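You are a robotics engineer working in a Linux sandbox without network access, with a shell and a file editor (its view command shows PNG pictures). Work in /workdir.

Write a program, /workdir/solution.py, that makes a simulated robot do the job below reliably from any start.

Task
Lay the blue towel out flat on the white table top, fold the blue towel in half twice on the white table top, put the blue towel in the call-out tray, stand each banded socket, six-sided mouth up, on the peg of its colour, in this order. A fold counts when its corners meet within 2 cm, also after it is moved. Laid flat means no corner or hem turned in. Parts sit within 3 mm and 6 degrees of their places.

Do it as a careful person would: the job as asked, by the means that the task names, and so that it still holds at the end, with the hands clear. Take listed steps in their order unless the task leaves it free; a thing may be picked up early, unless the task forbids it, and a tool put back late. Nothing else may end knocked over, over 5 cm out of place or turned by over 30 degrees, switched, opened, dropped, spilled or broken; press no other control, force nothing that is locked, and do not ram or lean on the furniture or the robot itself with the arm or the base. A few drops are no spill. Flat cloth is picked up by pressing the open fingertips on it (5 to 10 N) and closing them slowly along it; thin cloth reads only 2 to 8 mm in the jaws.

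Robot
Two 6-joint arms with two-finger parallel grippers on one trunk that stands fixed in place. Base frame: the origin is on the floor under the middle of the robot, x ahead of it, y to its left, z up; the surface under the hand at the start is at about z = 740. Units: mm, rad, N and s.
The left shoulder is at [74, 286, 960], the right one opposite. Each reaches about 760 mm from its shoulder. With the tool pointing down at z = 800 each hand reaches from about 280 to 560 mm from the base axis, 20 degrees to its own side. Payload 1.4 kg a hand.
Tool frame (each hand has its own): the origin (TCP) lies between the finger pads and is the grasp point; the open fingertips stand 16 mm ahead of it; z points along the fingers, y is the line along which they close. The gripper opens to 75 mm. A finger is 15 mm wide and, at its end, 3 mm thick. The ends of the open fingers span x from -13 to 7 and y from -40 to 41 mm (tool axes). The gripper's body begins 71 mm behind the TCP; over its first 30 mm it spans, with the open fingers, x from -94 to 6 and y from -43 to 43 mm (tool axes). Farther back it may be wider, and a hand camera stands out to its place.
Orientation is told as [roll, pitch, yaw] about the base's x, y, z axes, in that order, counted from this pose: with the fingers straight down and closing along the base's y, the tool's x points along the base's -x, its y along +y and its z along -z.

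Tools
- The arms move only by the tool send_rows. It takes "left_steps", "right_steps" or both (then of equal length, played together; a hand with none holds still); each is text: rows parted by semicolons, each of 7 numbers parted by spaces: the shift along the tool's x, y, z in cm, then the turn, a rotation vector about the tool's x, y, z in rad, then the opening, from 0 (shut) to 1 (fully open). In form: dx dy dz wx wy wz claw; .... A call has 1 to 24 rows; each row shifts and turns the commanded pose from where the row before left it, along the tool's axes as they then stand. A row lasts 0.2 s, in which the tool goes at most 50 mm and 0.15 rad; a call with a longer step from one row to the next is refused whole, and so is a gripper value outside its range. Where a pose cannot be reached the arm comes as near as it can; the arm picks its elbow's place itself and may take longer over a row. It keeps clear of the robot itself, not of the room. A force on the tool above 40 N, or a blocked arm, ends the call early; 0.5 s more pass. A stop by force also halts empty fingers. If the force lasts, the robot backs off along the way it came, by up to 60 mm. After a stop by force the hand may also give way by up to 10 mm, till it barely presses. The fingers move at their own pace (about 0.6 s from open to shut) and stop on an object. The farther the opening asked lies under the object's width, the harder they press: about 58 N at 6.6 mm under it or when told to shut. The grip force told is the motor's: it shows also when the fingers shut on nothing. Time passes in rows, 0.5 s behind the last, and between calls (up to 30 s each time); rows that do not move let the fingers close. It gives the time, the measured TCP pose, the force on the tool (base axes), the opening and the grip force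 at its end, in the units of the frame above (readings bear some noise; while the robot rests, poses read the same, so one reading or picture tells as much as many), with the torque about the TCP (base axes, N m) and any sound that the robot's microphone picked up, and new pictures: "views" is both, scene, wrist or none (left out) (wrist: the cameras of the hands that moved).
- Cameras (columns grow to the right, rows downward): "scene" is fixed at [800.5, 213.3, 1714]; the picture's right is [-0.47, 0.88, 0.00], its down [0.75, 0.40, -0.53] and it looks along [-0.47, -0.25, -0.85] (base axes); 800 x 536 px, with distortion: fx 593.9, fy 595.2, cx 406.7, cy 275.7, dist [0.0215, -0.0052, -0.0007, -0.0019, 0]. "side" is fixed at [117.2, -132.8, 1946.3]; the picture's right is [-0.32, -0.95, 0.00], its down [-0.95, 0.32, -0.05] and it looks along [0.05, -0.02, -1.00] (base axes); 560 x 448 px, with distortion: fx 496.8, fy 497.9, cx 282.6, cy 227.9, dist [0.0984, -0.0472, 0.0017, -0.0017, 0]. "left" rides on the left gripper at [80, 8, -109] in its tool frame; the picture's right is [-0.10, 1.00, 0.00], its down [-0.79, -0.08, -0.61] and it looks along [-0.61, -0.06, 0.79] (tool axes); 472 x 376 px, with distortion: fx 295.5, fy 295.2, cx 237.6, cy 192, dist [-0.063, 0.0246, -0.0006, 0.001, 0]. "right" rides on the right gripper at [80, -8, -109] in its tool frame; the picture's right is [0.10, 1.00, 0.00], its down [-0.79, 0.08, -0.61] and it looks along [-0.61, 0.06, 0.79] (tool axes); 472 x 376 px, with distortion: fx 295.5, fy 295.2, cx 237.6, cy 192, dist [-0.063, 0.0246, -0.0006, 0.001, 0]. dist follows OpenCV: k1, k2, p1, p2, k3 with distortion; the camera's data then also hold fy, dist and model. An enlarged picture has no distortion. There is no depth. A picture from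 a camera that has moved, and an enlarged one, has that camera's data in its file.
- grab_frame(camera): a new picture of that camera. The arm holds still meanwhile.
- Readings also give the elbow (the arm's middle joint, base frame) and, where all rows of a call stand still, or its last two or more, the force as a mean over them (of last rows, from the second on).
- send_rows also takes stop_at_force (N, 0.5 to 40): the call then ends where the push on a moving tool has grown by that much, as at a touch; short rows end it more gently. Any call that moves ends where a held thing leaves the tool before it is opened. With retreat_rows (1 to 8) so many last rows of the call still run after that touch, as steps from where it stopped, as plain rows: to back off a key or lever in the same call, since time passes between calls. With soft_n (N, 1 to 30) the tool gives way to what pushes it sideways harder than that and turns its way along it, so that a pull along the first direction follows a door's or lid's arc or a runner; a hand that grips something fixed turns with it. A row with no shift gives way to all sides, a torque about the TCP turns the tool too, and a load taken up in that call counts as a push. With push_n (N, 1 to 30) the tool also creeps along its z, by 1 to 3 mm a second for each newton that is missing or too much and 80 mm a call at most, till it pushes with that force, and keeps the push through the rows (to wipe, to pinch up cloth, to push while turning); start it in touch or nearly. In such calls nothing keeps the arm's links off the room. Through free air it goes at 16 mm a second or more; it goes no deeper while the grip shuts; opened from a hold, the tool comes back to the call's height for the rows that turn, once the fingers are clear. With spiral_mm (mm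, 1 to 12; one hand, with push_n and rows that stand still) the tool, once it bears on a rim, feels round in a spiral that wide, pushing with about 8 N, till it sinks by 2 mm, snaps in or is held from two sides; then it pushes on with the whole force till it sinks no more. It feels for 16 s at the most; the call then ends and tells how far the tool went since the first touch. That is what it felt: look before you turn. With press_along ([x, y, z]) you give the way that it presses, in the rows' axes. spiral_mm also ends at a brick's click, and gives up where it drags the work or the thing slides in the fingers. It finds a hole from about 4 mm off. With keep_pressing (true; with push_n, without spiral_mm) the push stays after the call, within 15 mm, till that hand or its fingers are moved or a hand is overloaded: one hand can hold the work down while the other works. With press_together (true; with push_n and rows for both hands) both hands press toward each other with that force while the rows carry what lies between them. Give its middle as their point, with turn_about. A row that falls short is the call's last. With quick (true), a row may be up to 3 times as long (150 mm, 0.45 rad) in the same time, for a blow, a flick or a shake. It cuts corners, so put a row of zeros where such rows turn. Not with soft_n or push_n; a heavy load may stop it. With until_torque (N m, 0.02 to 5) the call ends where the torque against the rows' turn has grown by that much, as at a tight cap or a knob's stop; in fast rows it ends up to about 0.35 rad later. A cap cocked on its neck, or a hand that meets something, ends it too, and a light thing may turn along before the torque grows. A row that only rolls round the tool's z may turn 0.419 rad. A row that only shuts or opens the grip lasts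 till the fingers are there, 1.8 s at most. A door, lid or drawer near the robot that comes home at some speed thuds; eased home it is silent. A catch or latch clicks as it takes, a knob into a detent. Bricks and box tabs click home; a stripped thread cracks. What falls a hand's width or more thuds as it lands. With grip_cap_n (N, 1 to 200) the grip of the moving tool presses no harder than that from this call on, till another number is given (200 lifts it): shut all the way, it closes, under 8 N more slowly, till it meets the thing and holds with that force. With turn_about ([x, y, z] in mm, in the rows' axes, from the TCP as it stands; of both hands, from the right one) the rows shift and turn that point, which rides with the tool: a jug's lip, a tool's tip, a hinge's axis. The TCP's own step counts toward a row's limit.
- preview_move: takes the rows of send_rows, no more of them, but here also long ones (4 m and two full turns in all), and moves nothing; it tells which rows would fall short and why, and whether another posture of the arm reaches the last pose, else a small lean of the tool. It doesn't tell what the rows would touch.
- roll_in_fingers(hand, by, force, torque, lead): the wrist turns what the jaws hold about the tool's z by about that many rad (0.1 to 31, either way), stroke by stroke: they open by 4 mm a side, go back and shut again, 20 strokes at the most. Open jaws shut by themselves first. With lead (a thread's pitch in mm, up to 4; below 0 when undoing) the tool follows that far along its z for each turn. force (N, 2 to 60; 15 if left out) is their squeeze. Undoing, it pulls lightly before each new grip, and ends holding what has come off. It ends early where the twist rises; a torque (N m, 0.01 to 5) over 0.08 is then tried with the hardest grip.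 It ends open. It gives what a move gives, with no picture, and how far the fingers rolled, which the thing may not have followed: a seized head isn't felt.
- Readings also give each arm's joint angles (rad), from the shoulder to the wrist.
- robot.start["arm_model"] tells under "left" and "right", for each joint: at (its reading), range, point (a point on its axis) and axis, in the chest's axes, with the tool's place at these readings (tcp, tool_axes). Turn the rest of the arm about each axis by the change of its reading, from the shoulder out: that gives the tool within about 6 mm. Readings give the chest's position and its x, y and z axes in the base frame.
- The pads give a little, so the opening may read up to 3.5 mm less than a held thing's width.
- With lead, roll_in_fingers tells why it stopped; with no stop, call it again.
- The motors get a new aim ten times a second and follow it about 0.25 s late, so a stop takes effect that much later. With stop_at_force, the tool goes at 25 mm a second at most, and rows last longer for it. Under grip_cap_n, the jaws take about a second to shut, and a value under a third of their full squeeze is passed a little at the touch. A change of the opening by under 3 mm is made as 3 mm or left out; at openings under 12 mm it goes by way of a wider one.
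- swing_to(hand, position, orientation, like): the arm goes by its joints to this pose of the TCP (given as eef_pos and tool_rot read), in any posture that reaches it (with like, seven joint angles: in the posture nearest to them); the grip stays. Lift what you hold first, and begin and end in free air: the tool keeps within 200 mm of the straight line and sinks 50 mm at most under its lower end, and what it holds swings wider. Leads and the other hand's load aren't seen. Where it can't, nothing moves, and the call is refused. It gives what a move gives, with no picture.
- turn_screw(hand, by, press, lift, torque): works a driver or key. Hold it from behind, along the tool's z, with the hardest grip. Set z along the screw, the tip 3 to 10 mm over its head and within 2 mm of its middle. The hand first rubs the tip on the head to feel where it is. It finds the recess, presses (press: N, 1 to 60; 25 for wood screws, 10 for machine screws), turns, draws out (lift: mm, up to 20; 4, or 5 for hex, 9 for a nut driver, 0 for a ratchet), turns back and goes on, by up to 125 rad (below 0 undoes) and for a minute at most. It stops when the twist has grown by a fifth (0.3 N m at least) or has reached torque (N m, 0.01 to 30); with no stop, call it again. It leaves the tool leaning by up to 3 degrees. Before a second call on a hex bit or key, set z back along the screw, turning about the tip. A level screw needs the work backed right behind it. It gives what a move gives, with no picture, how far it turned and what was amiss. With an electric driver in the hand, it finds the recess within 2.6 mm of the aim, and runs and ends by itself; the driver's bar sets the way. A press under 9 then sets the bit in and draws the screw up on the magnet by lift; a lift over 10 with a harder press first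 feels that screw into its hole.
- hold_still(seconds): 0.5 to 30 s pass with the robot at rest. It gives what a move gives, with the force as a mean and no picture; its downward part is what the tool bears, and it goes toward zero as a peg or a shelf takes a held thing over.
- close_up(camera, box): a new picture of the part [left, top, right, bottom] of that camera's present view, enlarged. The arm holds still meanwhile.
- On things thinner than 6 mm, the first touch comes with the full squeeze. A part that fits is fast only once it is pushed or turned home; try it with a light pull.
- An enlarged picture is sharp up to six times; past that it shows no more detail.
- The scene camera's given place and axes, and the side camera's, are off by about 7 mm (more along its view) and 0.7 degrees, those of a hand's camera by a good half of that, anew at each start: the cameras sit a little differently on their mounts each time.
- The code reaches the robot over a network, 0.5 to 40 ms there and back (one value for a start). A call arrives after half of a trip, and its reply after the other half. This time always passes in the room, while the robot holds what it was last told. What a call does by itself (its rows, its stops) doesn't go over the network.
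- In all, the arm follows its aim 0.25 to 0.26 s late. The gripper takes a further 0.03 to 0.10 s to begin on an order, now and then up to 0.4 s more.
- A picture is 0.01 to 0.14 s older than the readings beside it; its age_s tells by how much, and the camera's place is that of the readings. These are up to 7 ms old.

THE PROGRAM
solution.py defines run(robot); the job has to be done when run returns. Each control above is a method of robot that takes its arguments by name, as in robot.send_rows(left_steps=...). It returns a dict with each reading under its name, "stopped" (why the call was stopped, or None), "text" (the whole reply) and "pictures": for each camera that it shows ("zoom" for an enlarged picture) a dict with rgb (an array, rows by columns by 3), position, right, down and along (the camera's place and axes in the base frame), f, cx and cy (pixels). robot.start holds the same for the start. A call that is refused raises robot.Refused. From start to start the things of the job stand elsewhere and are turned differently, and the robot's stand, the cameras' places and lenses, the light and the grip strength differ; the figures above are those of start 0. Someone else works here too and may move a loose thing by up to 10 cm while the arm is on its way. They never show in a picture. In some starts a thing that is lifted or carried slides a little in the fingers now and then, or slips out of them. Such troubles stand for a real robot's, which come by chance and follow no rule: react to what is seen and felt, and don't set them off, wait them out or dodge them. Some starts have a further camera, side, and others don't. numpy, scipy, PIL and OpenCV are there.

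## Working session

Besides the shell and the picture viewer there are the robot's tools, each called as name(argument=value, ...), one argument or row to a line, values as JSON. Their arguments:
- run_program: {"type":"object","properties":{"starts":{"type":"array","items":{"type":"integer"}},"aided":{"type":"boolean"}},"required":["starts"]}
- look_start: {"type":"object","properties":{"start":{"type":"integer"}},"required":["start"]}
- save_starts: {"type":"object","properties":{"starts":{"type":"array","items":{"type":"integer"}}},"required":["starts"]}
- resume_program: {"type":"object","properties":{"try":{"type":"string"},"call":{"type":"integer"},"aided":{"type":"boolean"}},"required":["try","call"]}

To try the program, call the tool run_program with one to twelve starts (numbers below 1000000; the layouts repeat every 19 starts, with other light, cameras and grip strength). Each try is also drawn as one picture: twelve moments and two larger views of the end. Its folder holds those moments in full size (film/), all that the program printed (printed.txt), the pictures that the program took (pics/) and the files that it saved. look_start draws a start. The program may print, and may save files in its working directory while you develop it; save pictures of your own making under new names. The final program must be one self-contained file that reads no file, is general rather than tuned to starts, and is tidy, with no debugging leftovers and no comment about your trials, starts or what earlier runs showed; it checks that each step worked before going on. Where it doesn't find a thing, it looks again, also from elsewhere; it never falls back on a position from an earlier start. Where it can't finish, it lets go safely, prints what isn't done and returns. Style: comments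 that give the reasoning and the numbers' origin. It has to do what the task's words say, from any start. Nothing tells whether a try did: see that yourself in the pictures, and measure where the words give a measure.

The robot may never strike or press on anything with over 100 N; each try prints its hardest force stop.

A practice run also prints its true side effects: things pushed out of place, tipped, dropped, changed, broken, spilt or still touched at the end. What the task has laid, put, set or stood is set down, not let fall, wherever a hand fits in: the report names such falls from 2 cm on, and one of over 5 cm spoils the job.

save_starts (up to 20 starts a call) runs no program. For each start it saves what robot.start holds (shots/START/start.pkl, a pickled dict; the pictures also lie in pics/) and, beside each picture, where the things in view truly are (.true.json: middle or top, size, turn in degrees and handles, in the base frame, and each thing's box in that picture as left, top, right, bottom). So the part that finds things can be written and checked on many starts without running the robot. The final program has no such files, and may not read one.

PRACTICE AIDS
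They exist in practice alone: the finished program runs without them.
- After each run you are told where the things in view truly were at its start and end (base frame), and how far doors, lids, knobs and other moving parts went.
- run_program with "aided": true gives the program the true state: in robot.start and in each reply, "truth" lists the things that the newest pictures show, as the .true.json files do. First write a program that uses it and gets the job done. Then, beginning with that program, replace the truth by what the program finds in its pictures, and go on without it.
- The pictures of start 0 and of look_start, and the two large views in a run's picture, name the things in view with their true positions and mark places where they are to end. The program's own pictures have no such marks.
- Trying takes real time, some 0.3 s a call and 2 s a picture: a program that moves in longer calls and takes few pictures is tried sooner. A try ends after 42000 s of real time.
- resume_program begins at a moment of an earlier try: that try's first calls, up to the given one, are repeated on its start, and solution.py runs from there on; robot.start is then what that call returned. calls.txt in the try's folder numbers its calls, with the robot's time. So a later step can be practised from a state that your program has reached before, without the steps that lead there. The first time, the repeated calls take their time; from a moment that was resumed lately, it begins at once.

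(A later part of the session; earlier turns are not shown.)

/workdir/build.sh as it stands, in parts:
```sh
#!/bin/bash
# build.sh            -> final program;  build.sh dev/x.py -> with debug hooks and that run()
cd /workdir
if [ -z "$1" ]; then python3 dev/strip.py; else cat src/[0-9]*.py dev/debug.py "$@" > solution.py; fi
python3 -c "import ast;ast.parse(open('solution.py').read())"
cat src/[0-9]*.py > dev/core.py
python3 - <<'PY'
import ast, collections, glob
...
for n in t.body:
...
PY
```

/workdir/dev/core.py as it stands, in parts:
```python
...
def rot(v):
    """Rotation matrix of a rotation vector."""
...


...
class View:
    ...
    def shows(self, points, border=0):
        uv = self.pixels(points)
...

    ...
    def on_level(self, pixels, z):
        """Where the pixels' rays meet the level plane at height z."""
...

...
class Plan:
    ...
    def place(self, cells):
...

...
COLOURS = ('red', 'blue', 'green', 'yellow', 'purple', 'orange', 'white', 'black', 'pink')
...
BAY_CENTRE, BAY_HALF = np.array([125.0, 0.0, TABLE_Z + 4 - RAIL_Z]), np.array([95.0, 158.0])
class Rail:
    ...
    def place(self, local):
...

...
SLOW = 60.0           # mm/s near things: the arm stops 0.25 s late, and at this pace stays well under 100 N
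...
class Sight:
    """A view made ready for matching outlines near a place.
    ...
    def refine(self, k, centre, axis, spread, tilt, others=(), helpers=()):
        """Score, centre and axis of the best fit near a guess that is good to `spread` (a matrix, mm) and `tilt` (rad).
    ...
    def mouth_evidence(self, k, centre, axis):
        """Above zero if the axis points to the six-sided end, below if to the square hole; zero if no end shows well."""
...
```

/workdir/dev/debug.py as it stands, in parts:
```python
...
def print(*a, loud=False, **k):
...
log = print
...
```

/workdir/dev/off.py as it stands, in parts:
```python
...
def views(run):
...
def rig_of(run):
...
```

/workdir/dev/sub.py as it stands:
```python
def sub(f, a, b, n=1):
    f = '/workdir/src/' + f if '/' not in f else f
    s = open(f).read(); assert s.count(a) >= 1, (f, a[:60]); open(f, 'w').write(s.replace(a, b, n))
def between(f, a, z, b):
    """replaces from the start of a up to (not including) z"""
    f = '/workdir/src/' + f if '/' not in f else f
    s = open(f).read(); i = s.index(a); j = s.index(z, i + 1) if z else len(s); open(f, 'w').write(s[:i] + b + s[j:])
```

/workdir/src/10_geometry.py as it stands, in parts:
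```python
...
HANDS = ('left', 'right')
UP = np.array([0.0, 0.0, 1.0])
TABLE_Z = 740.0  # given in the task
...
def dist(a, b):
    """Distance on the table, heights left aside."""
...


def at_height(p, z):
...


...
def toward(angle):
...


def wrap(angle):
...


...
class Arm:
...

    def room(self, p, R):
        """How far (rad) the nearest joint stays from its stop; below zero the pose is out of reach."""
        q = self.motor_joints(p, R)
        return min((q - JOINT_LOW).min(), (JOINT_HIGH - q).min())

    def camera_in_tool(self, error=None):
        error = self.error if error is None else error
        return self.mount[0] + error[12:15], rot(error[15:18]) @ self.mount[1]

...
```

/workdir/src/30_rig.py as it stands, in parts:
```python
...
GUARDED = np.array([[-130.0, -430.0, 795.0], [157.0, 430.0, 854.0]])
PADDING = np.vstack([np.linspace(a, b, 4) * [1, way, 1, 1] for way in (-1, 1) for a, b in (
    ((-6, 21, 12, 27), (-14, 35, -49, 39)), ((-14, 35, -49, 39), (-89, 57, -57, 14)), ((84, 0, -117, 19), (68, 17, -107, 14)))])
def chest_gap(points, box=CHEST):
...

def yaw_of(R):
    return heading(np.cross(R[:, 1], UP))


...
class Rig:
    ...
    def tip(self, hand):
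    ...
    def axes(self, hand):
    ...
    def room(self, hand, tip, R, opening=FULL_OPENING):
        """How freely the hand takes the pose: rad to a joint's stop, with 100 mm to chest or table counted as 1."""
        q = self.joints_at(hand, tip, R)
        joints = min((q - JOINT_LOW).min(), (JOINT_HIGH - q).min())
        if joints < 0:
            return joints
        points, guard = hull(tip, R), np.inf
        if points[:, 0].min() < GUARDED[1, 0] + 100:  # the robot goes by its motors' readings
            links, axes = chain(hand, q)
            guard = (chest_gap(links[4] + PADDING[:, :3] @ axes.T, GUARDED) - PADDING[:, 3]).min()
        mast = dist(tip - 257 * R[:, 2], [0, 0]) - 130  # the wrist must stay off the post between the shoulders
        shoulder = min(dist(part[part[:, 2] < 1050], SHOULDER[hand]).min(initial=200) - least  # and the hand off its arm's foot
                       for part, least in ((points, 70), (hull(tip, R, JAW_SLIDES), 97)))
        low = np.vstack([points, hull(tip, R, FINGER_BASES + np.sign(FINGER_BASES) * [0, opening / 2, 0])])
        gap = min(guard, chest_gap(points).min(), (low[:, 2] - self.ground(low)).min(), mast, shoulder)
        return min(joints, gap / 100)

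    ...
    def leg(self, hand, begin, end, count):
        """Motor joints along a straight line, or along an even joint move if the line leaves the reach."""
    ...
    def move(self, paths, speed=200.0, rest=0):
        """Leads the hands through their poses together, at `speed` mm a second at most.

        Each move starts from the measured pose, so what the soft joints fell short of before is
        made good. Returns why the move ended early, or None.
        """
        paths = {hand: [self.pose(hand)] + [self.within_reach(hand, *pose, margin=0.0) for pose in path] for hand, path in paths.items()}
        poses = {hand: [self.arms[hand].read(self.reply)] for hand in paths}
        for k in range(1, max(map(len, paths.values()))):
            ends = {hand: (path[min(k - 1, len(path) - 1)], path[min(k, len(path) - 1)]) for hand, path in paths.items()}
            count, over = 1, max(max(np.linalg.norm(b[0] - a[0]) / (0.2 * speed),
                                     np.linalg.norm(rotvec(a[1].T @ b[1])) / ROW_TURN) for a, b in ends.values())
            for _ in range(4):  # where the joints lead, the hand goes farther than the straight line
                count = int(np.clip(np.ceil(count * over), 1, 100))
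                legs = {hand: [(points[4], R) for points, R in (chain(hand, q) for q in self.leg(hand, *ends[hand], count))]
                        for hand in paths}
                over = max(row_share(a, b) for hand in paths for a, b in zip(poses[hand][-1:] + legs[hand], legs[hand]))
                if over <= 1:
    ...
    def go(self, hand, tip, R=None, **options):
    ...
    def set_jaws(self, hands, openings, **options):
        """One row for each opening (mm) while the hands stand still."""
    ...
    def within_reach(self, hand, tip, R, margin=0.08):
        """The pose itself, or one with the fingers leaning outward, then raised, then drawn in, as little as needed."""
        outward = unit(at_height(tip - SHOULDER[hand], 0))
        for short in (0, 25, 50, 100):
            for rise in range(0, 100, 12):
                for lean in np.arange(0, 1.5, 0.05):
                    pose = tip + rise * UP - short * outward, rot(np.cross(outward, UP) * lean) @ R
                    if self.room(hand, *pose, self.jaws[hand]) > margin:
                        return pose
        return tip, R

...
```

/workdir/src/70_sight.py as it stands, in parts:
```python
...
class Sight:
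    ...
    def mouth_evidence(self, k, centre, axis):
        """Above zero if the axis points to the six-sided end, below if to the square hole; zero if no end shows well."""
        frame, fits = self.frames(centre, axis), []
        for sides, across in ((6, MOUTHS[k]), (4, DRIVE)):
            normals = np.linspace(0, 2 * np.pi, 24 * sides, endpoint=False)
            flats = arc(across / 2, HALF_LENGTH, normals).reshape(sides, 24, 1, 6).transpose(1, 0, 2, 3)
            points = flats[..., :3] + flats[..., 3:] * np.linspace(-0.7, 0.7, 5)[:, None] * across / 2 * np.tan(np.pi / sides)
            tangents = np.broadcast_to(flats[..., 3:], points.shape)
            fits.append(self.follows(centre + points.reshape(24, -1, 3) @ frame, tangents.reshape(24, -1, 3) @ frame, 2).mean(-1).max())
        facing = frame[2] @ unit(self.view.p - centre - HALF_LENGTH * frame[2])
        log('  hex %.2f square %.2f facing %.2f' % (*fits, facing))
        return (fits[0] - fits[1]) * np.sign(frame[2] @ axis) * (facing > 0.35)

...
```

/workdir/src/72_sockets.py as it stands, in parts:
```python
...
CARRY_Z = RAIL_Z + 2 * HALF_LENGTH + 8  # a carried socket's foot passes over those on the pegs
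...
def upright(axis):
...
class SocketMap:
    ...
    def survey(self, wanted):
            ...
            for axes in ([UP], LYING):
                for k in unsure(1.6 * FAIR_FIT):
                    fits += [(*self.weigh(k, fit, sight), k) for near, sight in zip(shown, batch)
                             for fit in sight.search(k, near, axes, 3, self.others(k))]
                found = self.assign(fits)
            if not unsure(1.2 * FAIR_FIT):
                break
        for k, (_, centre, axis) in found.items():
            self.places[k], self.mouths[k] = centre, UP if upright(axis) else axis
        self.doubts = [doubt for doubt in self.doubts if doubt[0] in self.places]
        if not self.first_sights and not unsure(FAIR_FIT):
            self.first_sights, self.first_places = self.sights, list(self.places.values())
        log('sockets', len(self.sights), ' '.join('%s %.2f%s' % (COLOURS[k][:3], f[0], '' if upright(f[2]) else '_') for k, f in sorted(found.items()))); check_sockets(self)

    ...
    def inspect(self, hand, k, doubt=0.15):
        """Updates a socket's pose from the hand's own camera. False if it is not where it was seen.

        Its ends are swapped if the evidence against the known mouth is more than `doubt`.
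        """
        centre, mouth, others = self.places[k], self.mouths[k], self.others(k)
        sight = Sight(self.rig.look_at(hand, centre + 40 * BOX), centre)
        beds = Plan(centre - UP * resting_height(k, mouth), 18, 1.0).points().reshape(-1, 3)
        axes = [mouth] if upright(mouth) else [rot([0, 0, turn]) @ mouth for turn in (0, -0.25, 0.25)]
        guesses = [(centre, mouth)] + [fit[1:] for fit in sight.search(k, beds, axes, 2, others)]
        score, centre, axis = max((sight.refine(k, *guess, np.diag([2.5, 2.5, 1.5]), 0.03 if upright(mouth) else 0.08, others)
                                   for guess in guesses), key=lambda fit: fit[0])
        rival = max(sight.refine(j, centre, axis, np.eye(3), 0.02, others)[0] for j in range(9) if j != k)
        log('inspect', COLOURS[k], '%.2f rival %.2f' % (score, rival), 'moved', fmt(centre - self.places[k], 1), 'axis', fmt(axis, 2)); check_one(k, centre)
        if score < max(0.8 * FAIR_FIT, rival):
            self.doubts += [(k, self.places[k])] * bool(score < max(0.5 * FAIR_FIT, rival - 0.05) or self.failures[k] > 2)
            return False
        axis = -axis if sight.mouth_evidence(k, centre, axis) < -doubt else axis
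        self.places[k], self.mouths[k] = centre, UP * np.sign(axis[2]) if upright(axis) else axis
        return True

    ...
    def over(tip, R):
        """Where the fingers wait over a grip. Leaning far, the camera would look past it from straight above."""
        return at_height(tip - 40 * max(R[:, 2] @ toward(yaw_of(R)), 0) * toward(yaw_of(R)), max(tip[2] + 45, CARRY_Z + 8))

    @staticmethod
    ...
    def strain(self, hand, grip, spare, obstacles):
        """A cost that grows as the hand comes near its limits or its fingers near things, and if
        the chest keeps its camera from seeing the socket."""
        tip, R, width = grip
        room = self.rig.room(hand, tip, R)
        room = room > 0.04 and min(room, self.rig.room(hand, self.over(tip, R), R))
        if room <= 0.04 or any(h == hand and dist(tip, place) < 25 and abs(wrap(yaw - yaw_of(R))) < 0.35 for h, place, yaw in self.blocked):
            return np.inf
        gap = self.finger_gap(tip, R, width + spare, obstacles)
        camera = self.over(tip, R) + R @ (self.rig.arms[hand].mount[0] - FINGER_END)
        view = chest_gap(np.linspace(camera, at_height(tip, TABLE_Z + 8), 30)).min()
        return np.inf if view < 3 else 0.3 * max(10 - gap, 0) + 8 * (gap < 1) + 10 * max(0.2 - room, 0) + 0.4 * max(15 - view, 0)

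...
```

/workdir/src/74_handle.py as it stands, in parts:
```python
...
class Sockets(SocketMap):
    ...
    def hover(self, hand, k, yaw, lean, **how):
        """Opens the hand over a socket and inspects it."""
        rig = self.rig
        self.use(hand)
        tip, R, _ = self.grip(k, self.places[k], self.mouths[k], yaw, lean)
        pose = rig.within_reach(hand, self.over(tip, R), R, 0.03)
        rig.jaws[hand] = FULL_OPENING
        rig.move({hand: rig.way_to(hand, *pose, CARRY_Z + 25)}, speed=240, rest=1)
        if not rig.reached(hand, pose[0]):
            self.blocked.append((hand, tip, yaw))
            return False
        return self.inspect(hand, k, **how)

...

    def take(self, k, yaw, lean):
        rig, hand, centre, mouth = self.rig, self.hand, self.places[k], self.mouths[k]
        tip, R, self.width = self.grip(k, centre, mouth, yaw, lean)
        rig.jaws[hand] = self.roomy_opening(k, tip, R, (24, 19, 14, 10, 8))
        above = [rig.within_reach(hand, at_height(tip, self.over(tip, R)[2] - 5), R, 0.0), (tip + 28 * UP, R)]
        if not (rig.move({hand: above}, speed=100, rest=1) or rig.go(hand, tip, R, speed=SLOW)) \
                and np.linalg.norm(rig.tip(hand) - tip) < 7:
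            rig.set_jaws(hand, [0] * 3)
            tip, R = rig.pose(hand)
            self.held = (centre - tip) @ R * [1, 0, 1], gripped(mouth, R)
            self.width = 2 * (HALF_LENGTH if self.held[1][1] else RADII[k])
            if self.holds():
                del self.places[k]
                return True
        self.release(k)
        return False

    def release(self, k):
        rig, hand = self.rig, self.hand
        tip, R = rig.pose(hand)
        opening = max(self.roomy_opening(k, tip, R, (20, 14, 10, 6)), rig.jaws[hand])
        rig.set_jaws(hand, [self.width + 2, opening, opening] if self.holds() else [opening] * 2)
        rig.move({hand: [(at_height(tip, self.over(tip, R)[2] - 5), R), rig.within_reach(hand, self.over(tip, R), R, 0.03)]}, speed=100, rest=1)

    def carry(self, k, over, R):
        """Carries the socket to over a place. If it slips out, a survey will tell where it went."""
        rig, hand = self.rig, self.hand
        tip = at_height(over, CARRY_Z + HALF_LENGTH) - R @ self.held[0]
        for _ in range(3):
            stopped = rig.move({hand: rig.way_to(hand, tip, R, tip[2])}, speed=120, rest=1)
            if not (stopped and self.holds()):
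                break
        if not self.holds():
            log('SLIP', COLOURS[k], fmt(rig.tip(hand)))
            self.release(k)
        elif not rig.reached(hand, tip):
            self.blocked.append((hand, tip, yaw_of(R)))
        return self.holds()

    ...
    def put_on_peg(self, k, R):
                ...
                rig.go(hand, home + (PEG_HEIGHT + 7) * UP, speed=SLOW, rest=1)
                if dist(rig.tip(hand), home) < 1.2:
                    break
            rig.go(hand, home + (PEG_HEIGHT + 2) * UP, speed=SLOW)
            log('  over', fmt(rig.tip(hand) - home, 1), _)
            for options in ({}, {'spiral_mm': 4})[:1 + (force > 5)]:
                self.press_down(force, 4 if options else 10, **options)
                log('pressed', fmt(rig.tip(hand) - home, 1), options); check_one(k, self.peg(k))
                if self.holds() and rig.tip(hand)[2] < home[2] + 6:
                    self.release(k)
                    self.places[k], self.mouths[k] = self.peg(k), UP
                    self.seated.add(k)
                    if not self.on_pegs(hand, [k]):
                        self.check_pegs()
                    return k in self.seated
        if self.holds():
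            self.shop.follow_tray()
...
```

```bash
cd /workdir/dev; python3 - <<'EOF'
from sub import *
f='30_rig.py'
sub(f,"""def yaw_of(R):""","""def guard_gap(tcp, R):
    return (chest_gap(tcp + PADDING[:, :3] @ R.T, GUARDED) - PADDING[:, 3]).min()


def skirting(tcp, R):
    \"\"\"The pose, moved ahead as far as it takes for the robot to let the hand past the chest.\"\"\"
    return next((tcp + ahead * AHEAD for ahead in range(0, 80, 2) if guard_gap(tcp + ahead * AHEAD, R) > 8), tcp), R


def yaw_of(R):""")
sub(f,"guard = (chest_gap(links[4] + PADDING[:, :3] @ axes.T, GUARDED) - PADDING[:, 3]).min()","guard = guard_gap(links[4], axes)")
sub(f,"""                        for hand in paths}
                over =""","""                        for hand in paths}
                legs = {hand: [skirting(*pose) for pose in leg[:-1]] + leg[-1:] for hand, leg in legs.items()}
                over =""")
sub(f,'''        """The pose itself, or one with the fingers leaning outward, then raised, then drawn in, as little as needed."""
''','''        """The pose itself, or one moved off the chest, or with the fingers leaning outward, then raised, then drawn in, as little as needed."""
        for ahead in range(0, 45 if chest_gap(tip) < 100 else 1, 4):
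            if self.room(hand, tip + ahead * AHEAD, R, self.jaws[hand]) > margin:
                return tip + ahead * AHEAD, R
''')
sub('10_geometry.py',"UP = np.array([0.0, 0.0, 1.0])","AHEAD, UP = np.array([1.0, 0.0, 0.0]), np.array([0.0, 0.0, 1.0])")
between('10_geometry.py',"    def room(self, p, R):","    def camera_in_tool","")
f='72_sockets.py'
sub(f,"""        return at_height(tip - 40 * max(R[:, 2] @ toward(yaw_of(R)), 0) * toward(yaw_of(R)), max(tip[2] + 45, CARRY_Z + 8))
""","""        over = at_height(tip - 40 * max(R[:, 2] @ toward(yaw_of(R)), 0) * toward(yaw_of(R)), max(tip[2] + 45, CARRY_Z + 8))
        return over + max(45 - chest_gap(over), 0) * AHEAD
""")
sub(f,"any(h == hand and dist(tip, place) < 25 and abs(wrap(yaw - yaw_of(R))) < 0.35 for h, place, yaw in self.blocked)","any(h == hand and dist(tip, place) < 25 and np.abs(R - axes).max() < 0.18 for h, place, axes in self.blocked)")
f='74_handle.py'
sub(f,"self.blocked.append((hand, tip, yaw))","self.blocked.append((hand, tip, R))")
sub(f,"self.blocked.append((hand, tip, yaw_of(R)))","self.blocked.append((hand, tip, R))")
sub(f,"""        above = [rig.within_reach(hand, at_height(tip, self.over(tip, R)[2] - 5), R, 0.0), (tip + 28 * UP, R)]
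        if not (rig.move({hand: above}, speed=100, rest=1) or rig.go(hand, tip, R, speed=SLOW)) \\
                and np.linalg.norm(rig.tip(hand) - tip) < 7:
            rig.set_jaws(hand, [0] * 3)
""","""        stopped = rig.move({hand: self.way_up(tip, R)[::-1]}, speed=100, rest=1) or rig.go(hand, tip, R, speed=SLOW)
        if stopped or np.linalg.norm(rig.tip(hand) - tip) > 7:
            self.blocked.append((hand, tip, R))
        else:
            rig.set_jaws(hand, [0] * 3)
""")
sub(f,"""    def take(self, k, yaw, lean):""","""    def way_up(self, tip, R):
        \"\"\"Straight up from a grip, but for the bend round the chest's edge.\"\"\"
        return [self.rig.within_reach(self.hand, at_height(tip, z), R, 0.07 * (chest_gap(tip) < 100)) for z in (tip[2] + 28, self.over(tip, R)[2] - 5)]

    def take(self, k, yaw, lean):""")
sub(f,"rig.move({hand: [(at_height(tip, self.over(tip, R)[2] - 5), R), rig.within_reach(hand, self.over(tip, R), R, 0.03)]}, speed=100, rest=1)","rig.move({hand: self.way_up(tip, R) + [rig.within_reach(hand, self.over(tip, R), R, 0.03)]}, speed=100, rest=1)")
EOF
cd ../runs; for s in 3 17; do echo == $s; grep -n "PLAN\|^sockets\|inspect\|FELL\|stopped\|   err .\|SWUNG\|SLIP\|^held\|pressed\|^pegs\|would end" 113_start$s/log.txt | awk '/PLAN black/{p=1} p' | head -$((s==3?34:30)) | cut -c1-125; done
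```

```text
== 3
223:PLAN black ('left', '[-0.36,0.6]', '[507,-50,773]', '[-1.71,0.6]')
225:inspect black 0.77 rival 0.14 moved [-0.1,-0.4,-1.8] axis [0.01,-0.01,1.0]
231:  #262 t496 r16 l [538,92,808] F[0,0,0] o0.0 g44 stopped in row 5 (left hand): the held thing left the tool; the commande
232:stopped 7.7
233:SLIP black [538,92,808]
239:sockets 6 bla 0.50
240:   err bla [0,0,0] t180
241:PLAN black ('left', '[0.36,0.6]', '[507,-50,773]', '[-1.71,0.6]')
243:inspect black 0.56 rival 0.09 moved [-1.6,2.5,-1.4] axis [-0.03,-0.01,1.0]
251:held 0.42 1 [-0.6,-1.0,-1.9] [-0.01,-0.02,1.0]
252:   would end off by [1.5,0.2,1.2]
257:pressed [0.6,-3.1,6.6] {}
261:held 0.41 1 [0.0,1.0,0.7] [0.04,-0.0,1.0]
262:   would end off by [2.5,-1.0,0.8]
267:pressed [-0.9,-2.7,6.2] {}
270:pressed [-1.5,2.2,5.8] {'spiral_mm': 4}
275:pegs left 7:0.10/3.2
281:pegs scene 7:0.23/2.8 8:0.48/1.2
283:pegs side 7:0.26/2.8 8:0.52/1.1
284:PLAN white ('left', '[0.05,0.5]', '[532,-25,773]', '[-1.35,0.5]')
286:inspect white 0.68 rival 0.11 moved [-0.8,3.3,-2.6] axis [0.01,-0.02,1.0]
294:held 0.50 1 [-0.6,1.0,-0.0] [0.01,-0.03,1.0]
295:   would end off by [1.5,-2.0,0.3]
300:pressed [-1.7,-2.0,-2.3] {}
305:pegs left 6:0.68/1.4
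306:PLAN orange ('left', '[-0.17,0.5]', '[557,0,773]', '[-1.29,0.5]')
308:inspect orange 0.72 rival 0.28 moved [-1.4,1.1,-2.4] axis [0.01,-0.01,1.0]
316:held 0.49 1 [0.1,-2.1,-1.6] [0.01,-0.06,1.0]
317:   would end off by [0.5,0.6,2.1]
323:pressed [-1.0,-3.2,-4.6] {}
328:pegs left 5:0.62/1.1
329:PLAN purple ('left', '[-0.65,0.6]', '[581,25,773]', '[-1.24,0.6]')
331:inspect purple 0.66 rival 0.29 moved [-0.7,-2.5,0.6] axis [0.01,-0.01,1.0]
339:held 0.50 1 [0.0,-1.1,-0.8] [0.0,-0.02,1.0]
== 17
470:PLAN black ('left', '[-2.63,0.6]', '[350,-22,773]', '[-1.44,0.6]')
472:inspect black 0.62 rival 0.10 moved [-4.8,1.3,1.7] axis [0.0,-0.0,1.0]
477:FELL SHORT 0.9
484:sockets 6 bla 0.58
486:PLAN black ('left', '[-2.63,0.6]', '[350,-22,773]', '[-1.44,0.6]')
489:inspect black 0.62 rival 0.11 moved [-4.7,1.4,1.7] axis [0.0,0.0,1.0]
494:FELL SHORT 0.9
501:sockets 6 bla 0.58
503:PLAN black ('left', '[-2.63,0.6]', '[350,-22,773]', '[-1.59,0.6]')
506:inspect black 0.63 rival 0.11 moved [-4.8,1.3,1.4] axis [0.01,0.0,1.0]
511:FELL SHORT 0.9
518:sockets 6 bla 0.59
520:PLAN black ('left', '[-2.48,0.7]', '[350,-22,773]', '[-1.59,0.7]')
523:inspect black 0.56 rival 0.14 moved [-4.4,1.5,1.8] axis [0.01,-0.0,1.0]
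527:FELL SHORT 0.9
534:sockets 6 bla 0.58
536:PLAN black ('left', '[-2.63,0.6]', '[350,-22,773]', '[-1.59,0.6]')
539:inspect black 0.63 rival 0.11 moved [-4.6,1.4,1.6] axis [0.0,0.0,1.0]
544:FELL SHORT 0.9
551:sockets 6 bla 0.59
553:PLAN black ('left', '[-2.48,0.7]', '[350,-22,773]', '[-1.29,0.7]')
556:inspect black 0.57 rival 0.13 moved [-4.6,1.6,1.6] axis [0.01,-0.0,1.0]
560:FELL SHORT 0.9
567:sockets 6 bla 0.58
569:PLAN white ('left', '[-0.95,-0.0]', '[350,13,773]', '[-0.78,-0.0]')
571:inspect white 0.55 rival 0.26 moved [-1.5,-0.7,-0.2] axis [0.0,-0.0,1.0]
579:held 0.46 1 [-0.2,-0.1,-0.1] [-0.02,-0.01,1.0]
580:   would end off by [0.4,0.2,0.3]
585:pressed [-0.6,-1.0,-1.8] {}
590:pegs left 6:0.51/1.6
```

```bash
cd /workdir/runs; for s in 3 17; do echo == $s; grep -n "PLAN\|^sockets\|inspect\|FELL\|stopped\|   err .\|SWUNG\|SLIP\|^held\|pressed\|^pegs\|would end\|hex\|   true" 113_start$s/log.txt | awk '/PLAN red/{c++} c' | awk '/bla/{p=1} p' | grep -v "FELL\|   err" | ( [ $s == 17 ] && awk '/held/{p=1} p' || cat ) | head -32 | cut -c1-115; done; sed -n 244,245p 113_start3/log.txt
```

```text
== 3
452:sockets 6 bla 0.60_
455:inspect black 0.56 rival 0.15 moved [0.1,-2.4,0.1] axis [-0.12,0.97,-0.21]
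456:   true [-0.1,0.2,2.1] t102 #435
457:  hex 0.42 square 0.56 facing 0.16
458:PLAN black ('right', '[2.4,0.1]', '[398,-125,753]', '[1.78,0.4]')
461:inspect black 0.24 rival 0.34 moved [-1.6,1.4,1.4] axis [-0.14,0.96,-0.23]
462:   true [1.5,-1.3,0.7] t102 #439
467:sockets 6 bla 0.51_
470:inspect black 0.49 rival 0.27 moved [0.4,-3.8,-0.3] axis [-0.13,0.97,-0.22]
471:   true [-0.3,1.6,2.5] t102 #452
472:  hex 0.42 square 0.19 facing 0.36
473:PLAN black ('right', '[2.4,0.1]', '[430,-177,752]', '[-0.98,0.4]')
476:inspect black 0.21 rival 0.33 moved [-2.1,2.9,1.5] axis [-0.14,0.96,-0.22]
477:   true [1.8,-1.3,1.0] t102 #456
482:sockets 6 bla 0.39_
485:inspect black 0.56 rival 0.24 moved [-0.9,-2.3,1.7] axis [-0.12,0.97,-0.21]
486:   true [-0.1,-0.0,1.9] t102 #469
487:  hex 0.33 square 0.62 facing 0.15
488:PLAN black ('right', '[2.4,0.1]', '[398,-125,753]', '[1.78,0.4]')
491:inspect black 0.24 rival 0.37 moved [-1.9,1.1,0.8] axis [-0.14,0.96,-0.23]
492:   true [1.8,-1.1,1.1] t102 #473
497:sockets 6 bla 0.31_
500:inspect black 0.22 rival 0.15 moved [-4.6,-23.3,0.0] axis [0.09,0.88,-0.46]
501:   true [7.4,0.8,3.3] t102 #486
502:  hex 0.09 square 0.06 facing 0.78
503:PLAN black ('right', '[1.47,0.4]', '[398,-125,755]', '[1.78,-0.7]')
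505:inspect black 0.29 rival 0.17 moved [4.3,-4.7,0.6] axis [0.19,-0.71,0.67]
506:   true [3.0,5.5,2.7] t102 #489
507:  hex 0.13 square 0.07 facing 0.96
508:PLAN black ('right', '[-0.04,0.1]', '[387,-135,755]', '[1.77,0.4]')
510:inspect black 0.18 rival 0.13 moved [-14.6,-17.4,-0.9] axis [0.17,-0.53,0.83]
511:   true [17.7,22.9,3.6] t102 #492
== 17
846:  #880 t1678 r19 r [184,106,803] F[-4,-5,0] o0.0 g42 stopped in row 4 (right hand): the held thing left the too
847:stopped 11.2
848:SLIP black [184,106,803]
854:sockets 6 bla 0.55
859:pegs scene 0:0.67/0.3 1:0.69/0.6 2:0.63/0.5 3:0.57/0.6 4:0.54/0.4 5:0.61/0.3 6:0.57/1.6 8:0.55/0.9
861:pegs side 0:0.63/0.6 1:0.59/0.3 2:0.55/0.7 3:0.50/0.2 4:0.47/0.4 5:0.53/0.5 6:0.37/3.0 8:0.46/0.8
864:sockets 6 bla 0.55
866:PLAN black ('right', '[2.78,0.5]', '[350,-22,773]', '[1.96,0.5]')
869:inspect black 0.68 rival 0.12 moved [-5.5,0.7,1.3] axis [0.0,-0.01,1.0]
870:   true [5.7,-0.2,-1.2] t0 #907
871:  hex 0.33 square 0.08 facing 0.59
881:sockets 6 bla 0.55
883:PLAN black ('right', '[2.93,0.5]', '[350,-22,773]', '[1.66,0.5]')
886:inspect black 0.60 rival 0.12 moved [-5.1,-0.3,1.6] axis [0.01,-0.01,1.0]
887:   true [5.3,0.9,-1.5] t0 #925
888:  hex 0.43 square 0.09 facing 0.56
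898:sockets 6 bla 0.55
900:PLAN black ('right', '[2.93,0.5]', '[350,-22,773]', '[1.36,0.5]')
903:inspect black 0.62 rival 0.12 moved [-5.8,-0.2,1.5] axis [0.01,-0.01,1.0]
904:   true [6.0,0.7,-1.5] t0 #943
905:  hex 0.42 square 0.13 facing 0.57
915:sockets 6 bla 0.55
917:PLAN black ('right', '[3.08,0.4]', '[350,-22,773]', '[1.66,0.4]')
920:inspect black 0.61 rival 0.11 moved [-4.4,-0.7,1.6] axis [0.01,-0.01,1.0]
921:   true [4.7,1.3,-1.5] t0 #961
922:  hex 0.36 square 0.11 facing 0.64
932:sockets 6 bla 0.55
934:PLAN black ('right', '[2.93,0.5]', '[350,-22,773]', '[1.51,0.5]')
937:inspect black 0.62 rival 0.11 moved [-5.3,-0.0,1.5] axis [0.0,-0.01,1.0]
938:   true [5.5,0.6,-1.4] t0 #979
939:  hex 0.36 square 0.09 facing 0.56
949:sockets 6 bla 0.55
   true [2.1,-2.5,1.4] t180 #276
  hex 0.17 square 0.24 facing 0.51
```

```bash
cd /workdir/runs; grep -h -A1 "^pressed \[" 113*/log.txt 078*/log.txt | python3 -c "
import sys,re
L=[l for l in sys.stdin if not l.startswith('--')]
out=[]
for a,b in zip(L,L[1:]):
    if a.startswith('pressed [') and 'true' in b: out.append((eval(a.split()[1])[2], eval(b.split()[1])[2], b.split()[2]))
ok=sorted(o[0] for o in out if abs(o[1])<1.5); print(len(ok), ok[:3], ok[-8:]); print([o for o in out if abs(o[1])>=1.5])
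"; grep -c SLIP 113*/log.txt | tr '\n' ' '; echo; grep -h -B1 "hex" 113*/log.txt | python3 -c "
import sys,numpy as np
L=[l.split() for l in sys.stdin if not l.startswith('--')]
R=np.array([(float(b[1])-float(b[3]),float(b[5]),int(a[2][1:])) for a,b in zip(L,L[1:]) if b[0]=='hex' and a[0]=='true'])
for lo,hi in ((0,.45),(.45,.55),(.55,.65),(.65,.8),(.8,1)):
    s=(R[:,1]>lo)&(R[:,1]<=hi); print(lo,hi,(s&(R[:,2]<10)).sum(),np.percentile(R[s&(R[:,2]<10),0],[0,5,50]).round(2) if (s&(R[:,2]<10)).any() else '', 'down', R[s&(R[:,2]>170),0].round(2))
"; grep -n "^sockets\|err" 113_start3/log.txt | sed -n 5,8p; sed -n 234,240p 113_start3/log.txt | cut -c1-100
```

```text
104 [-7.8, -6.1, -5.7] [-0.5, -0.4, -0.4, -0.0, 0.2, 0.3, 0.4, 0.5]
[(-0.7, 2.0, 't0'), (1.3, 4.0, 't1'), (6.1, 8.0, 't1'), (6.7, 8.0, 't2'), (2.2, 4.0, 't1'), (2.2, 3.0, 't0'), (2.8, 12.0, 't2'), (5.4, 10.0, 't0'), (6.6, 10.0, 't180'), (6.2, 10.0, 't179'), (5.8, 10.0, 't177'), (8.0, 10.0, 't1'), (7.3, 10.0, 't1'), (0.8, 3.0, 't1'), (0.2, 2.0, 't3'), (0.1, 2.0, 't6'), (2.4, 3.0, 't1'), (7.3, 9.0, 't1'), (4.9, 8.0, 't1')]
113_start0/log.txt:0 113_start11/log.txt:0 113_start12/log.txt:0 113_start14/log.txt:0 113_start16/log.txt:0 113_start17/log.txt:3 113_start2/log.txt:0 113_start3/log.txt:1 113_start4/log.txt:0 113_start5/log.txt:0 113_start7/log.txt:0 113_start9/log.txt:0 
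0 0.45 46 [-0.15 -0.11  0.14] down []
0.45 0.55 14 [0.23 0.32 0.5 ] down [-0.07]
0.55 0.65 39 [0.17 0.22 0.31] down []
0.65 0.8 12 [-0.01  0.09  0.38] down []
0.8 1 61 [0.1  0.17 0.39] down []
239:sockets 6 bla 0.50
240:   err bla [0,0,0] t180
452:sockets 6 bla 0.60_
453:   err bla [0,2,-2] t102
  #263 t498 r2 l [539,92,808] F[1,-1,0] o44.4 g0 
  #264 t499 r5 l [519,104,852] F[3,-2,-1] o44.4 g0 
  #265 t504 r21 l [55,561,948] F[1,-4,-2] o75.0 g0 
tray scene 0.82 0.66 [0.2,-0.2,0.2] -0.002
tray side 0.86 0.67 [0.0,0.0,0.8] 0.001
sockets 6 bla 0.50
   err bla [0,0,0] t180
```

```bash
cd /workdir/dev; cat > t71.py <<'EOF'
from off import *
import collections
rows = collections.defaultdict(list); got = []
core.log = lambda *a, **k: got.append(a[0])
for s, first in ((3, 266), (5, 0), (4, 0), (16, 0), (7, 0), (9, 0), (11, 0), (14, 0)):
    run = '113_start%d' % s; rig, shop, st = rig_of(run); V = views(run)
    ns = [n for n in sorted(V) if V[n].name in ('scene', 'side') and n >= max(first, 36)]
    T = None
    for n in ns[:10]:
        v = V[n]; tr = v.d['truth']
        if 'call-out tray_bay' not in tr: continue
        B = tr['call-out tray_bay']; Qr = rot([0, 0, np.radians(B['yaw'] + 90)])
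        if v.focal[0] / 1100 < 1.2: continue
        S = Sight(v, v.on_level(v.size / 2, 750.))
        for k, c in enumerate(COLOURS):
            t = tr.get(c + ' banded socket')
            if t is None: continue
            p = shop.rail.place((np.array(t['centre']) - B['top']) @ Qr + BAY_CENTRE)
            if not v.shows(p, 40): continue
            sc, cen, ax = S.refine(k, p, UP, 2.5 * np.eye(3), 0.02)
            if sc > 0.3: rows[v.name, t['tilt'] > 170].append((S.mouth_evidence(k, cen, ax), k, v.focal[0] / np.linalg.norm(v.p - p)))
for key, r in rows.items():
    r = np.array(r); print(key, len(r), np.percentile(r[:, 0], [0, 5, 25, 50]).round(2).tolist(), 'px/mm %.1f' % np.median(r[:, 2]), [round(float(r[r[:, 1] == k, 0].min(initial=9)), 2) for k in range(9)])
EOF
cd ..; ./build.sh dev/p45.py; cd dev; python3 t71.py
```

```text
('side', False) 87 [-0.14, 0.09, 0.26, 0.41] px/mm 1.0 [0.18, 0.08, 0.09, 0.1, 0.4, 0.25, -0.14, 0.27, 0.25]
('side', True) 3 [-0.29, -0.29, -0.29, -0.29] px/mm 1.0 [9.0, 9.0, 9.0, 9.0, 9.0, 9.0, 9.0, -0.29, 9.0]
('scene', False) 139 [0.06, 0.17, 0.29, 0.37] px/mm 1.4 [0.28, 0.13, 0.17, 0.21, 0.09, 0.16, 0.18, 0.06, 0.14]
```

```bash
cd /workdir/dev; python3 - <<'EOF'
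from sub import *
f='72_sockets.py'
sub(f,"""            self.places[k], self.mouths[k] = centre, UP if upright(axis) else axis
""","""            axis = UP if upright(axis) else axis
            evidence = sum(sight.mouth_evidence(k, sight.refine(k, centre, axis, 2.5 * np.eye(3), 0.03)[1], axis)
                           for sight in self.sights if sight.view.shows(centre, 20))
            self.places[k], self.mouths[k] = centre, -axis if evidence < (-0.05 if self.failures[k] else -0.3) else axis  # untouched, they seldom tumble
""")
sub(f,"for j in range(9) if j != k)\n        log('inspect'","for j in range(9) if j != k and j not in self.seated), default=0.0)\n        log('inspect'")
sub(f,"rival = max(sight.refine(j,","rival = max((sight.refine(j,")
sub('74_handle.py',"rig.tip(hand)[2] < home[2] + 6","rig.tip(hand)[2] < home[2] + 4")
sub('70_sight.py',"        log('  hex %.2f square %.2f facing %.2f' % (*fits, facing))\n","        log('  hex %.2f square %.2f facing %.2f' % (*fits, facing))\n")
EOF
cat c2.py; cd ../runs; for s in 12 16 2 11; do echo == $s; grep "SNAP\|folded?\|^STEP\|fold data\|^flat? short by \[-\?[0-9],-\?[0-9],-\?[0-9],-\?[0-9]\]\|pressed corner\|beyond" 113_start$s/log.txt | head -17 | cut -c1-150; done
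```

```text
"""c2.py cols size half RUN:n ... : crops round the towel"""
from off import *
cols, size, half = map(int, sys.argv[1:4]); out = []; cache = {}
for a in sys.argv[4:]:
    run, n = a.split(':'); V = cache.setdefault(run, None) or views(run); cache[run] = V; v = V[int(n)]
    b = blueness(v) > 0.2; lab, k = ndimage.label(b); c = v.d['corners']
    u = v.pixels(c.mean(0)) if c is not None else v.size / 2
    sizes = np.bincount(lab.ravel()); cand = [j for j in range(1, k + 1) if sizes[j] > 1500]
    j = min(cand, key=lambda j: np.abs(np.argwhere(lab == j)[:, ::-1] - u).sum(1).min()); P = np.argwhere(lab == j)[:, ::-1]
    m = (P.min(0) + P.max(0)) / 2; h = np.ptp(P, axis=0).max() / 2 * half / 100; s = size / 2 / h
    im = cv2.warpAffine(v.rgb, np.array([[s, 0, size / 2 - s * m[0]], [0, s, size * .4 - s * m[1]]]), (size, int(size * .8)), flags=cv2.INTER_CUBIC)
    cv2.putText(im, a, (5, 15), 0, .5, (255, 255, 0), 1); out.append(im)
while len(out) % cols: out.append(out[0] * 0)
save('a.png', np.vstack([np.hstack(out[k:k + cols]) for k in range(0, len(out), cols)]))
== 12
flat? short by [-1,8,1,0] area 0.992 blunt [15,2,4,3] skew 1
pressed corner left [234,44,742]
flat? short by [-2,8,1,0] area 0.995 blunt [10,3,4,2] skew 2
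STEP 0 True
folded? over [4,-4,5,-1] blunt [0,0,6,3] area 1.008
SNAP scooped 194 [[6,159,7],[23,136,1],[434,141,1],[429,147,1]] r[26,39,25] o2.3 gap 217
SNAP turned 198 [[444,148,2],[419,142,23],[438,135,1],[434,142,1]] r[419,31,15] o2.2 gap 592
STEP 1 True
fold data till 209
folded? over [1,7,4,4] blunt [5,6,4,5] area 1.058
SNAP scooped 221 [[456,136,2],[419,130,24],[452,129,1],[447,135,1]] l[264,76,22] o3.4 gap 247
SNAP dragged 225 [[-161,297,7],[-197,294,28],[-165,292,5],[-166,297,5]] l[-356,265,33] o3.4 gap 629
STEP 2 True
fold data till 236
beyond the bay 2
folded? over [4,0,7,7] blunt [5,7,5,6] area 1.062
== 16
flat? short by [-3,2,1,-2] area 1.009 blunt [1,2,7,3] skew -5
STEP 0 True
folded? over [4,-5,7,1] blunt [2,0,8,4] area 1.001
SNAP scooped 193 [[-1,156,3],[23,138,1],[435,139,1],[414,137,26]] r[32,31,27] o2.4 gap 437
SNAP turned 197 [[454,142,1],[432,141,19],[439,134,1],[434,137,2]] r[420,9,15] o2.4 gap 637
STEP 1 True
fold data till 208
folded? over [-1,12,2,5] blunt [5,16,7,3] area 1.062
SNAP scooped 220 [[461,152,1],[440,149,19],[447,142,1],[442,145,2]] r[271,71,27] o2.7 gap 622
SNAP dragged 223 [[-111,276,8],[-129,271,23],[-119,263,5],[-124,265,6]] r[-289,174,30] o2.7 gap 316
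STEP 2 True
fold data till 235
beyond the bay 6
folded? over [6,18,8,5] blunt [9,16,5,0] area 1.110
folded? over [6,18,8,5] blunt [9,16,5,0] area 1.110
flat? short by [0,4,4,6] area 0.987 blunt [11,1,4,2] skew -8
pressed corner left [221,-125,742]
== 2
flat? short by [-2,0,3,1] area 1.001 blunt [7,2,3,3] skew -1
STEP 0 True
folded? over [0,-2,2,-1] blunt [2,0,4,4] area 0.998
SNAP scooped 271 [[433,136,1],[425,144,12],[0,153,6],[-1,147,1]] r[27,32,24] o2.5 gap 201
SNAP turned 275 [[433,134,1],[429,140,4],[438,143,11],[422,147,19]] r[415,16,16] o2.5 gap 575
STEP 1 True
fold data till 286
folded? over [-1,8,1,3] blunt [5,8,5,4] area 1.044
SNAP scooped 298 [[446,132,1],[442,138,7],[450,134,12],[422,138,19]] l[258,70,24] o3.0 gap 271
SNAP dragged 301 [[-119,319,5],[-120,323,11],[-115,318,15],[-145,328,24]] l[-319,291,29] o3.0 gap 629
STEP 2 True
fold data till 312
beyond the bay -3
folded? over [4,5,7,5] blunt [7,2,5,3] area 1.069
== 11
flat? short by [-2,3,4,-1] area 1.000 blunt [2,1,6,3] skew -1
STEP 0 True
folded? over [4,-3,5,1] blunt [1,2,8,4] area 1.016
SNAP scooped 181 [[1,156,3],[5,154,1],[436,142,1],[427,151,1]] r[23,35,25] o2.4 gap 200
SNAP turned 185 [[446,148,5],[430,148,5],[440,138,1],[431,146,1]] r[416,17,16] o2.2 gap 578
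STEP 1 True
fold data till 196
folded? over [2,6,3,3] blunt [4,7,4,5] area 1.053
SNAP scooped 208 [[465,135,6],[432,144,6],[461,135,1],[452,143,1]] l[265,83,22] o2.9 gap 275
SNAP dragged 211 [[-110,326,12],[-141,340,10],[-115,330,5],[-119,335,5]] l[-317,301,35] o2.9 gap 629
STEP 2 True
fold data till 222
beyond the bay -3
folded? over [4,4,8,4] blunt [5,3,6,5] area 1.067
```

```bash
cd /workdir/dev; for s in 12 16 2 11; do ls ../runs/113_start$s | grep "^v" | awk -F'[v_.]' -v s=$s '{n=$2+0; if ((s==12&&n>=155&&n<=236)||(s==16&&n>=155&&n<=235)||(s==2&&n>=232&&n<=312)||(s==11&&n>=143&&n<=222)) printf "%d%s ", n, substr($3,1,2)}'; echo; done; grep -A1 "^survey at 1[5-8]" ../runs/113_start12/log.txt | grep towel;  grep -A1 "^survey at 1[5-8]" ../runs/113_start16/log.txt | grep towel
```

```text
157sc 158si 162le 165ri 179sc 180si 183ri 187ri 194sc 198sc 202sc 203si 204sc 205si 208ri 210sc 211si 214le 221sc 225sc 229sc 230si 231sc 232si 235le 
156sc 157si 161le 164ri 178sc 179si 182ri 186ri 193sc 197sc 201sc 202si 203sc 204si 207ri 209sc 210si 213ri 220sc 223sc 228sc 229si 230sc 231si 234ri 
234sc 235si 239le 242ri 256sc 257si 260ri 264ri 271sc 275sc 279sc 280si 281sc 282si 285ri 287sc 288si 291le 298sc 301sc 305sc 306si 307sc 308si 311le 
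144sc 145si 149le 152ri 166sc 167si 170ri 174ri 181sc 185sc 189sc 190si 191sc 192si 195ri 197sc 198si 201le 208sc 211sc 215sc 216si 217sc 218si 221le 
     towel [[528,19,746],[244,35,762],[210,-389,741],[496,-406,741]] 0.99 top 762.0 apart ['287', '517']
     towel [[384,103,746],[362,82,741],[427,-332,741],[434,-326,741]] 0.51 top 758.0 apart ['30', '437']
     towel [[529,-123,741],[233,-132,741],[245,-570,741],[529,-544,765]] 1.0 top 765.0 apart ['296', '530']
     towel [[443,-131,742],[428,-156,741],[449,-574,741],[445,-553,766]] 0.51 top 766.0 apart ['33', '443']
```

```bash
cd /workdir/dev; python3 c2.py 4 400 125 113_start12:157 113_start12:179 113_start12:204 113_start12:231 113_start16:156 113_start16:178 113_start16:203 113_start16:230 113_start2:234 113_start2:256 113_start2:281 113_start2:307 113_start11:144 113_start11:166 113_start11:191 113_start11:217
```

```text
(no output)
```

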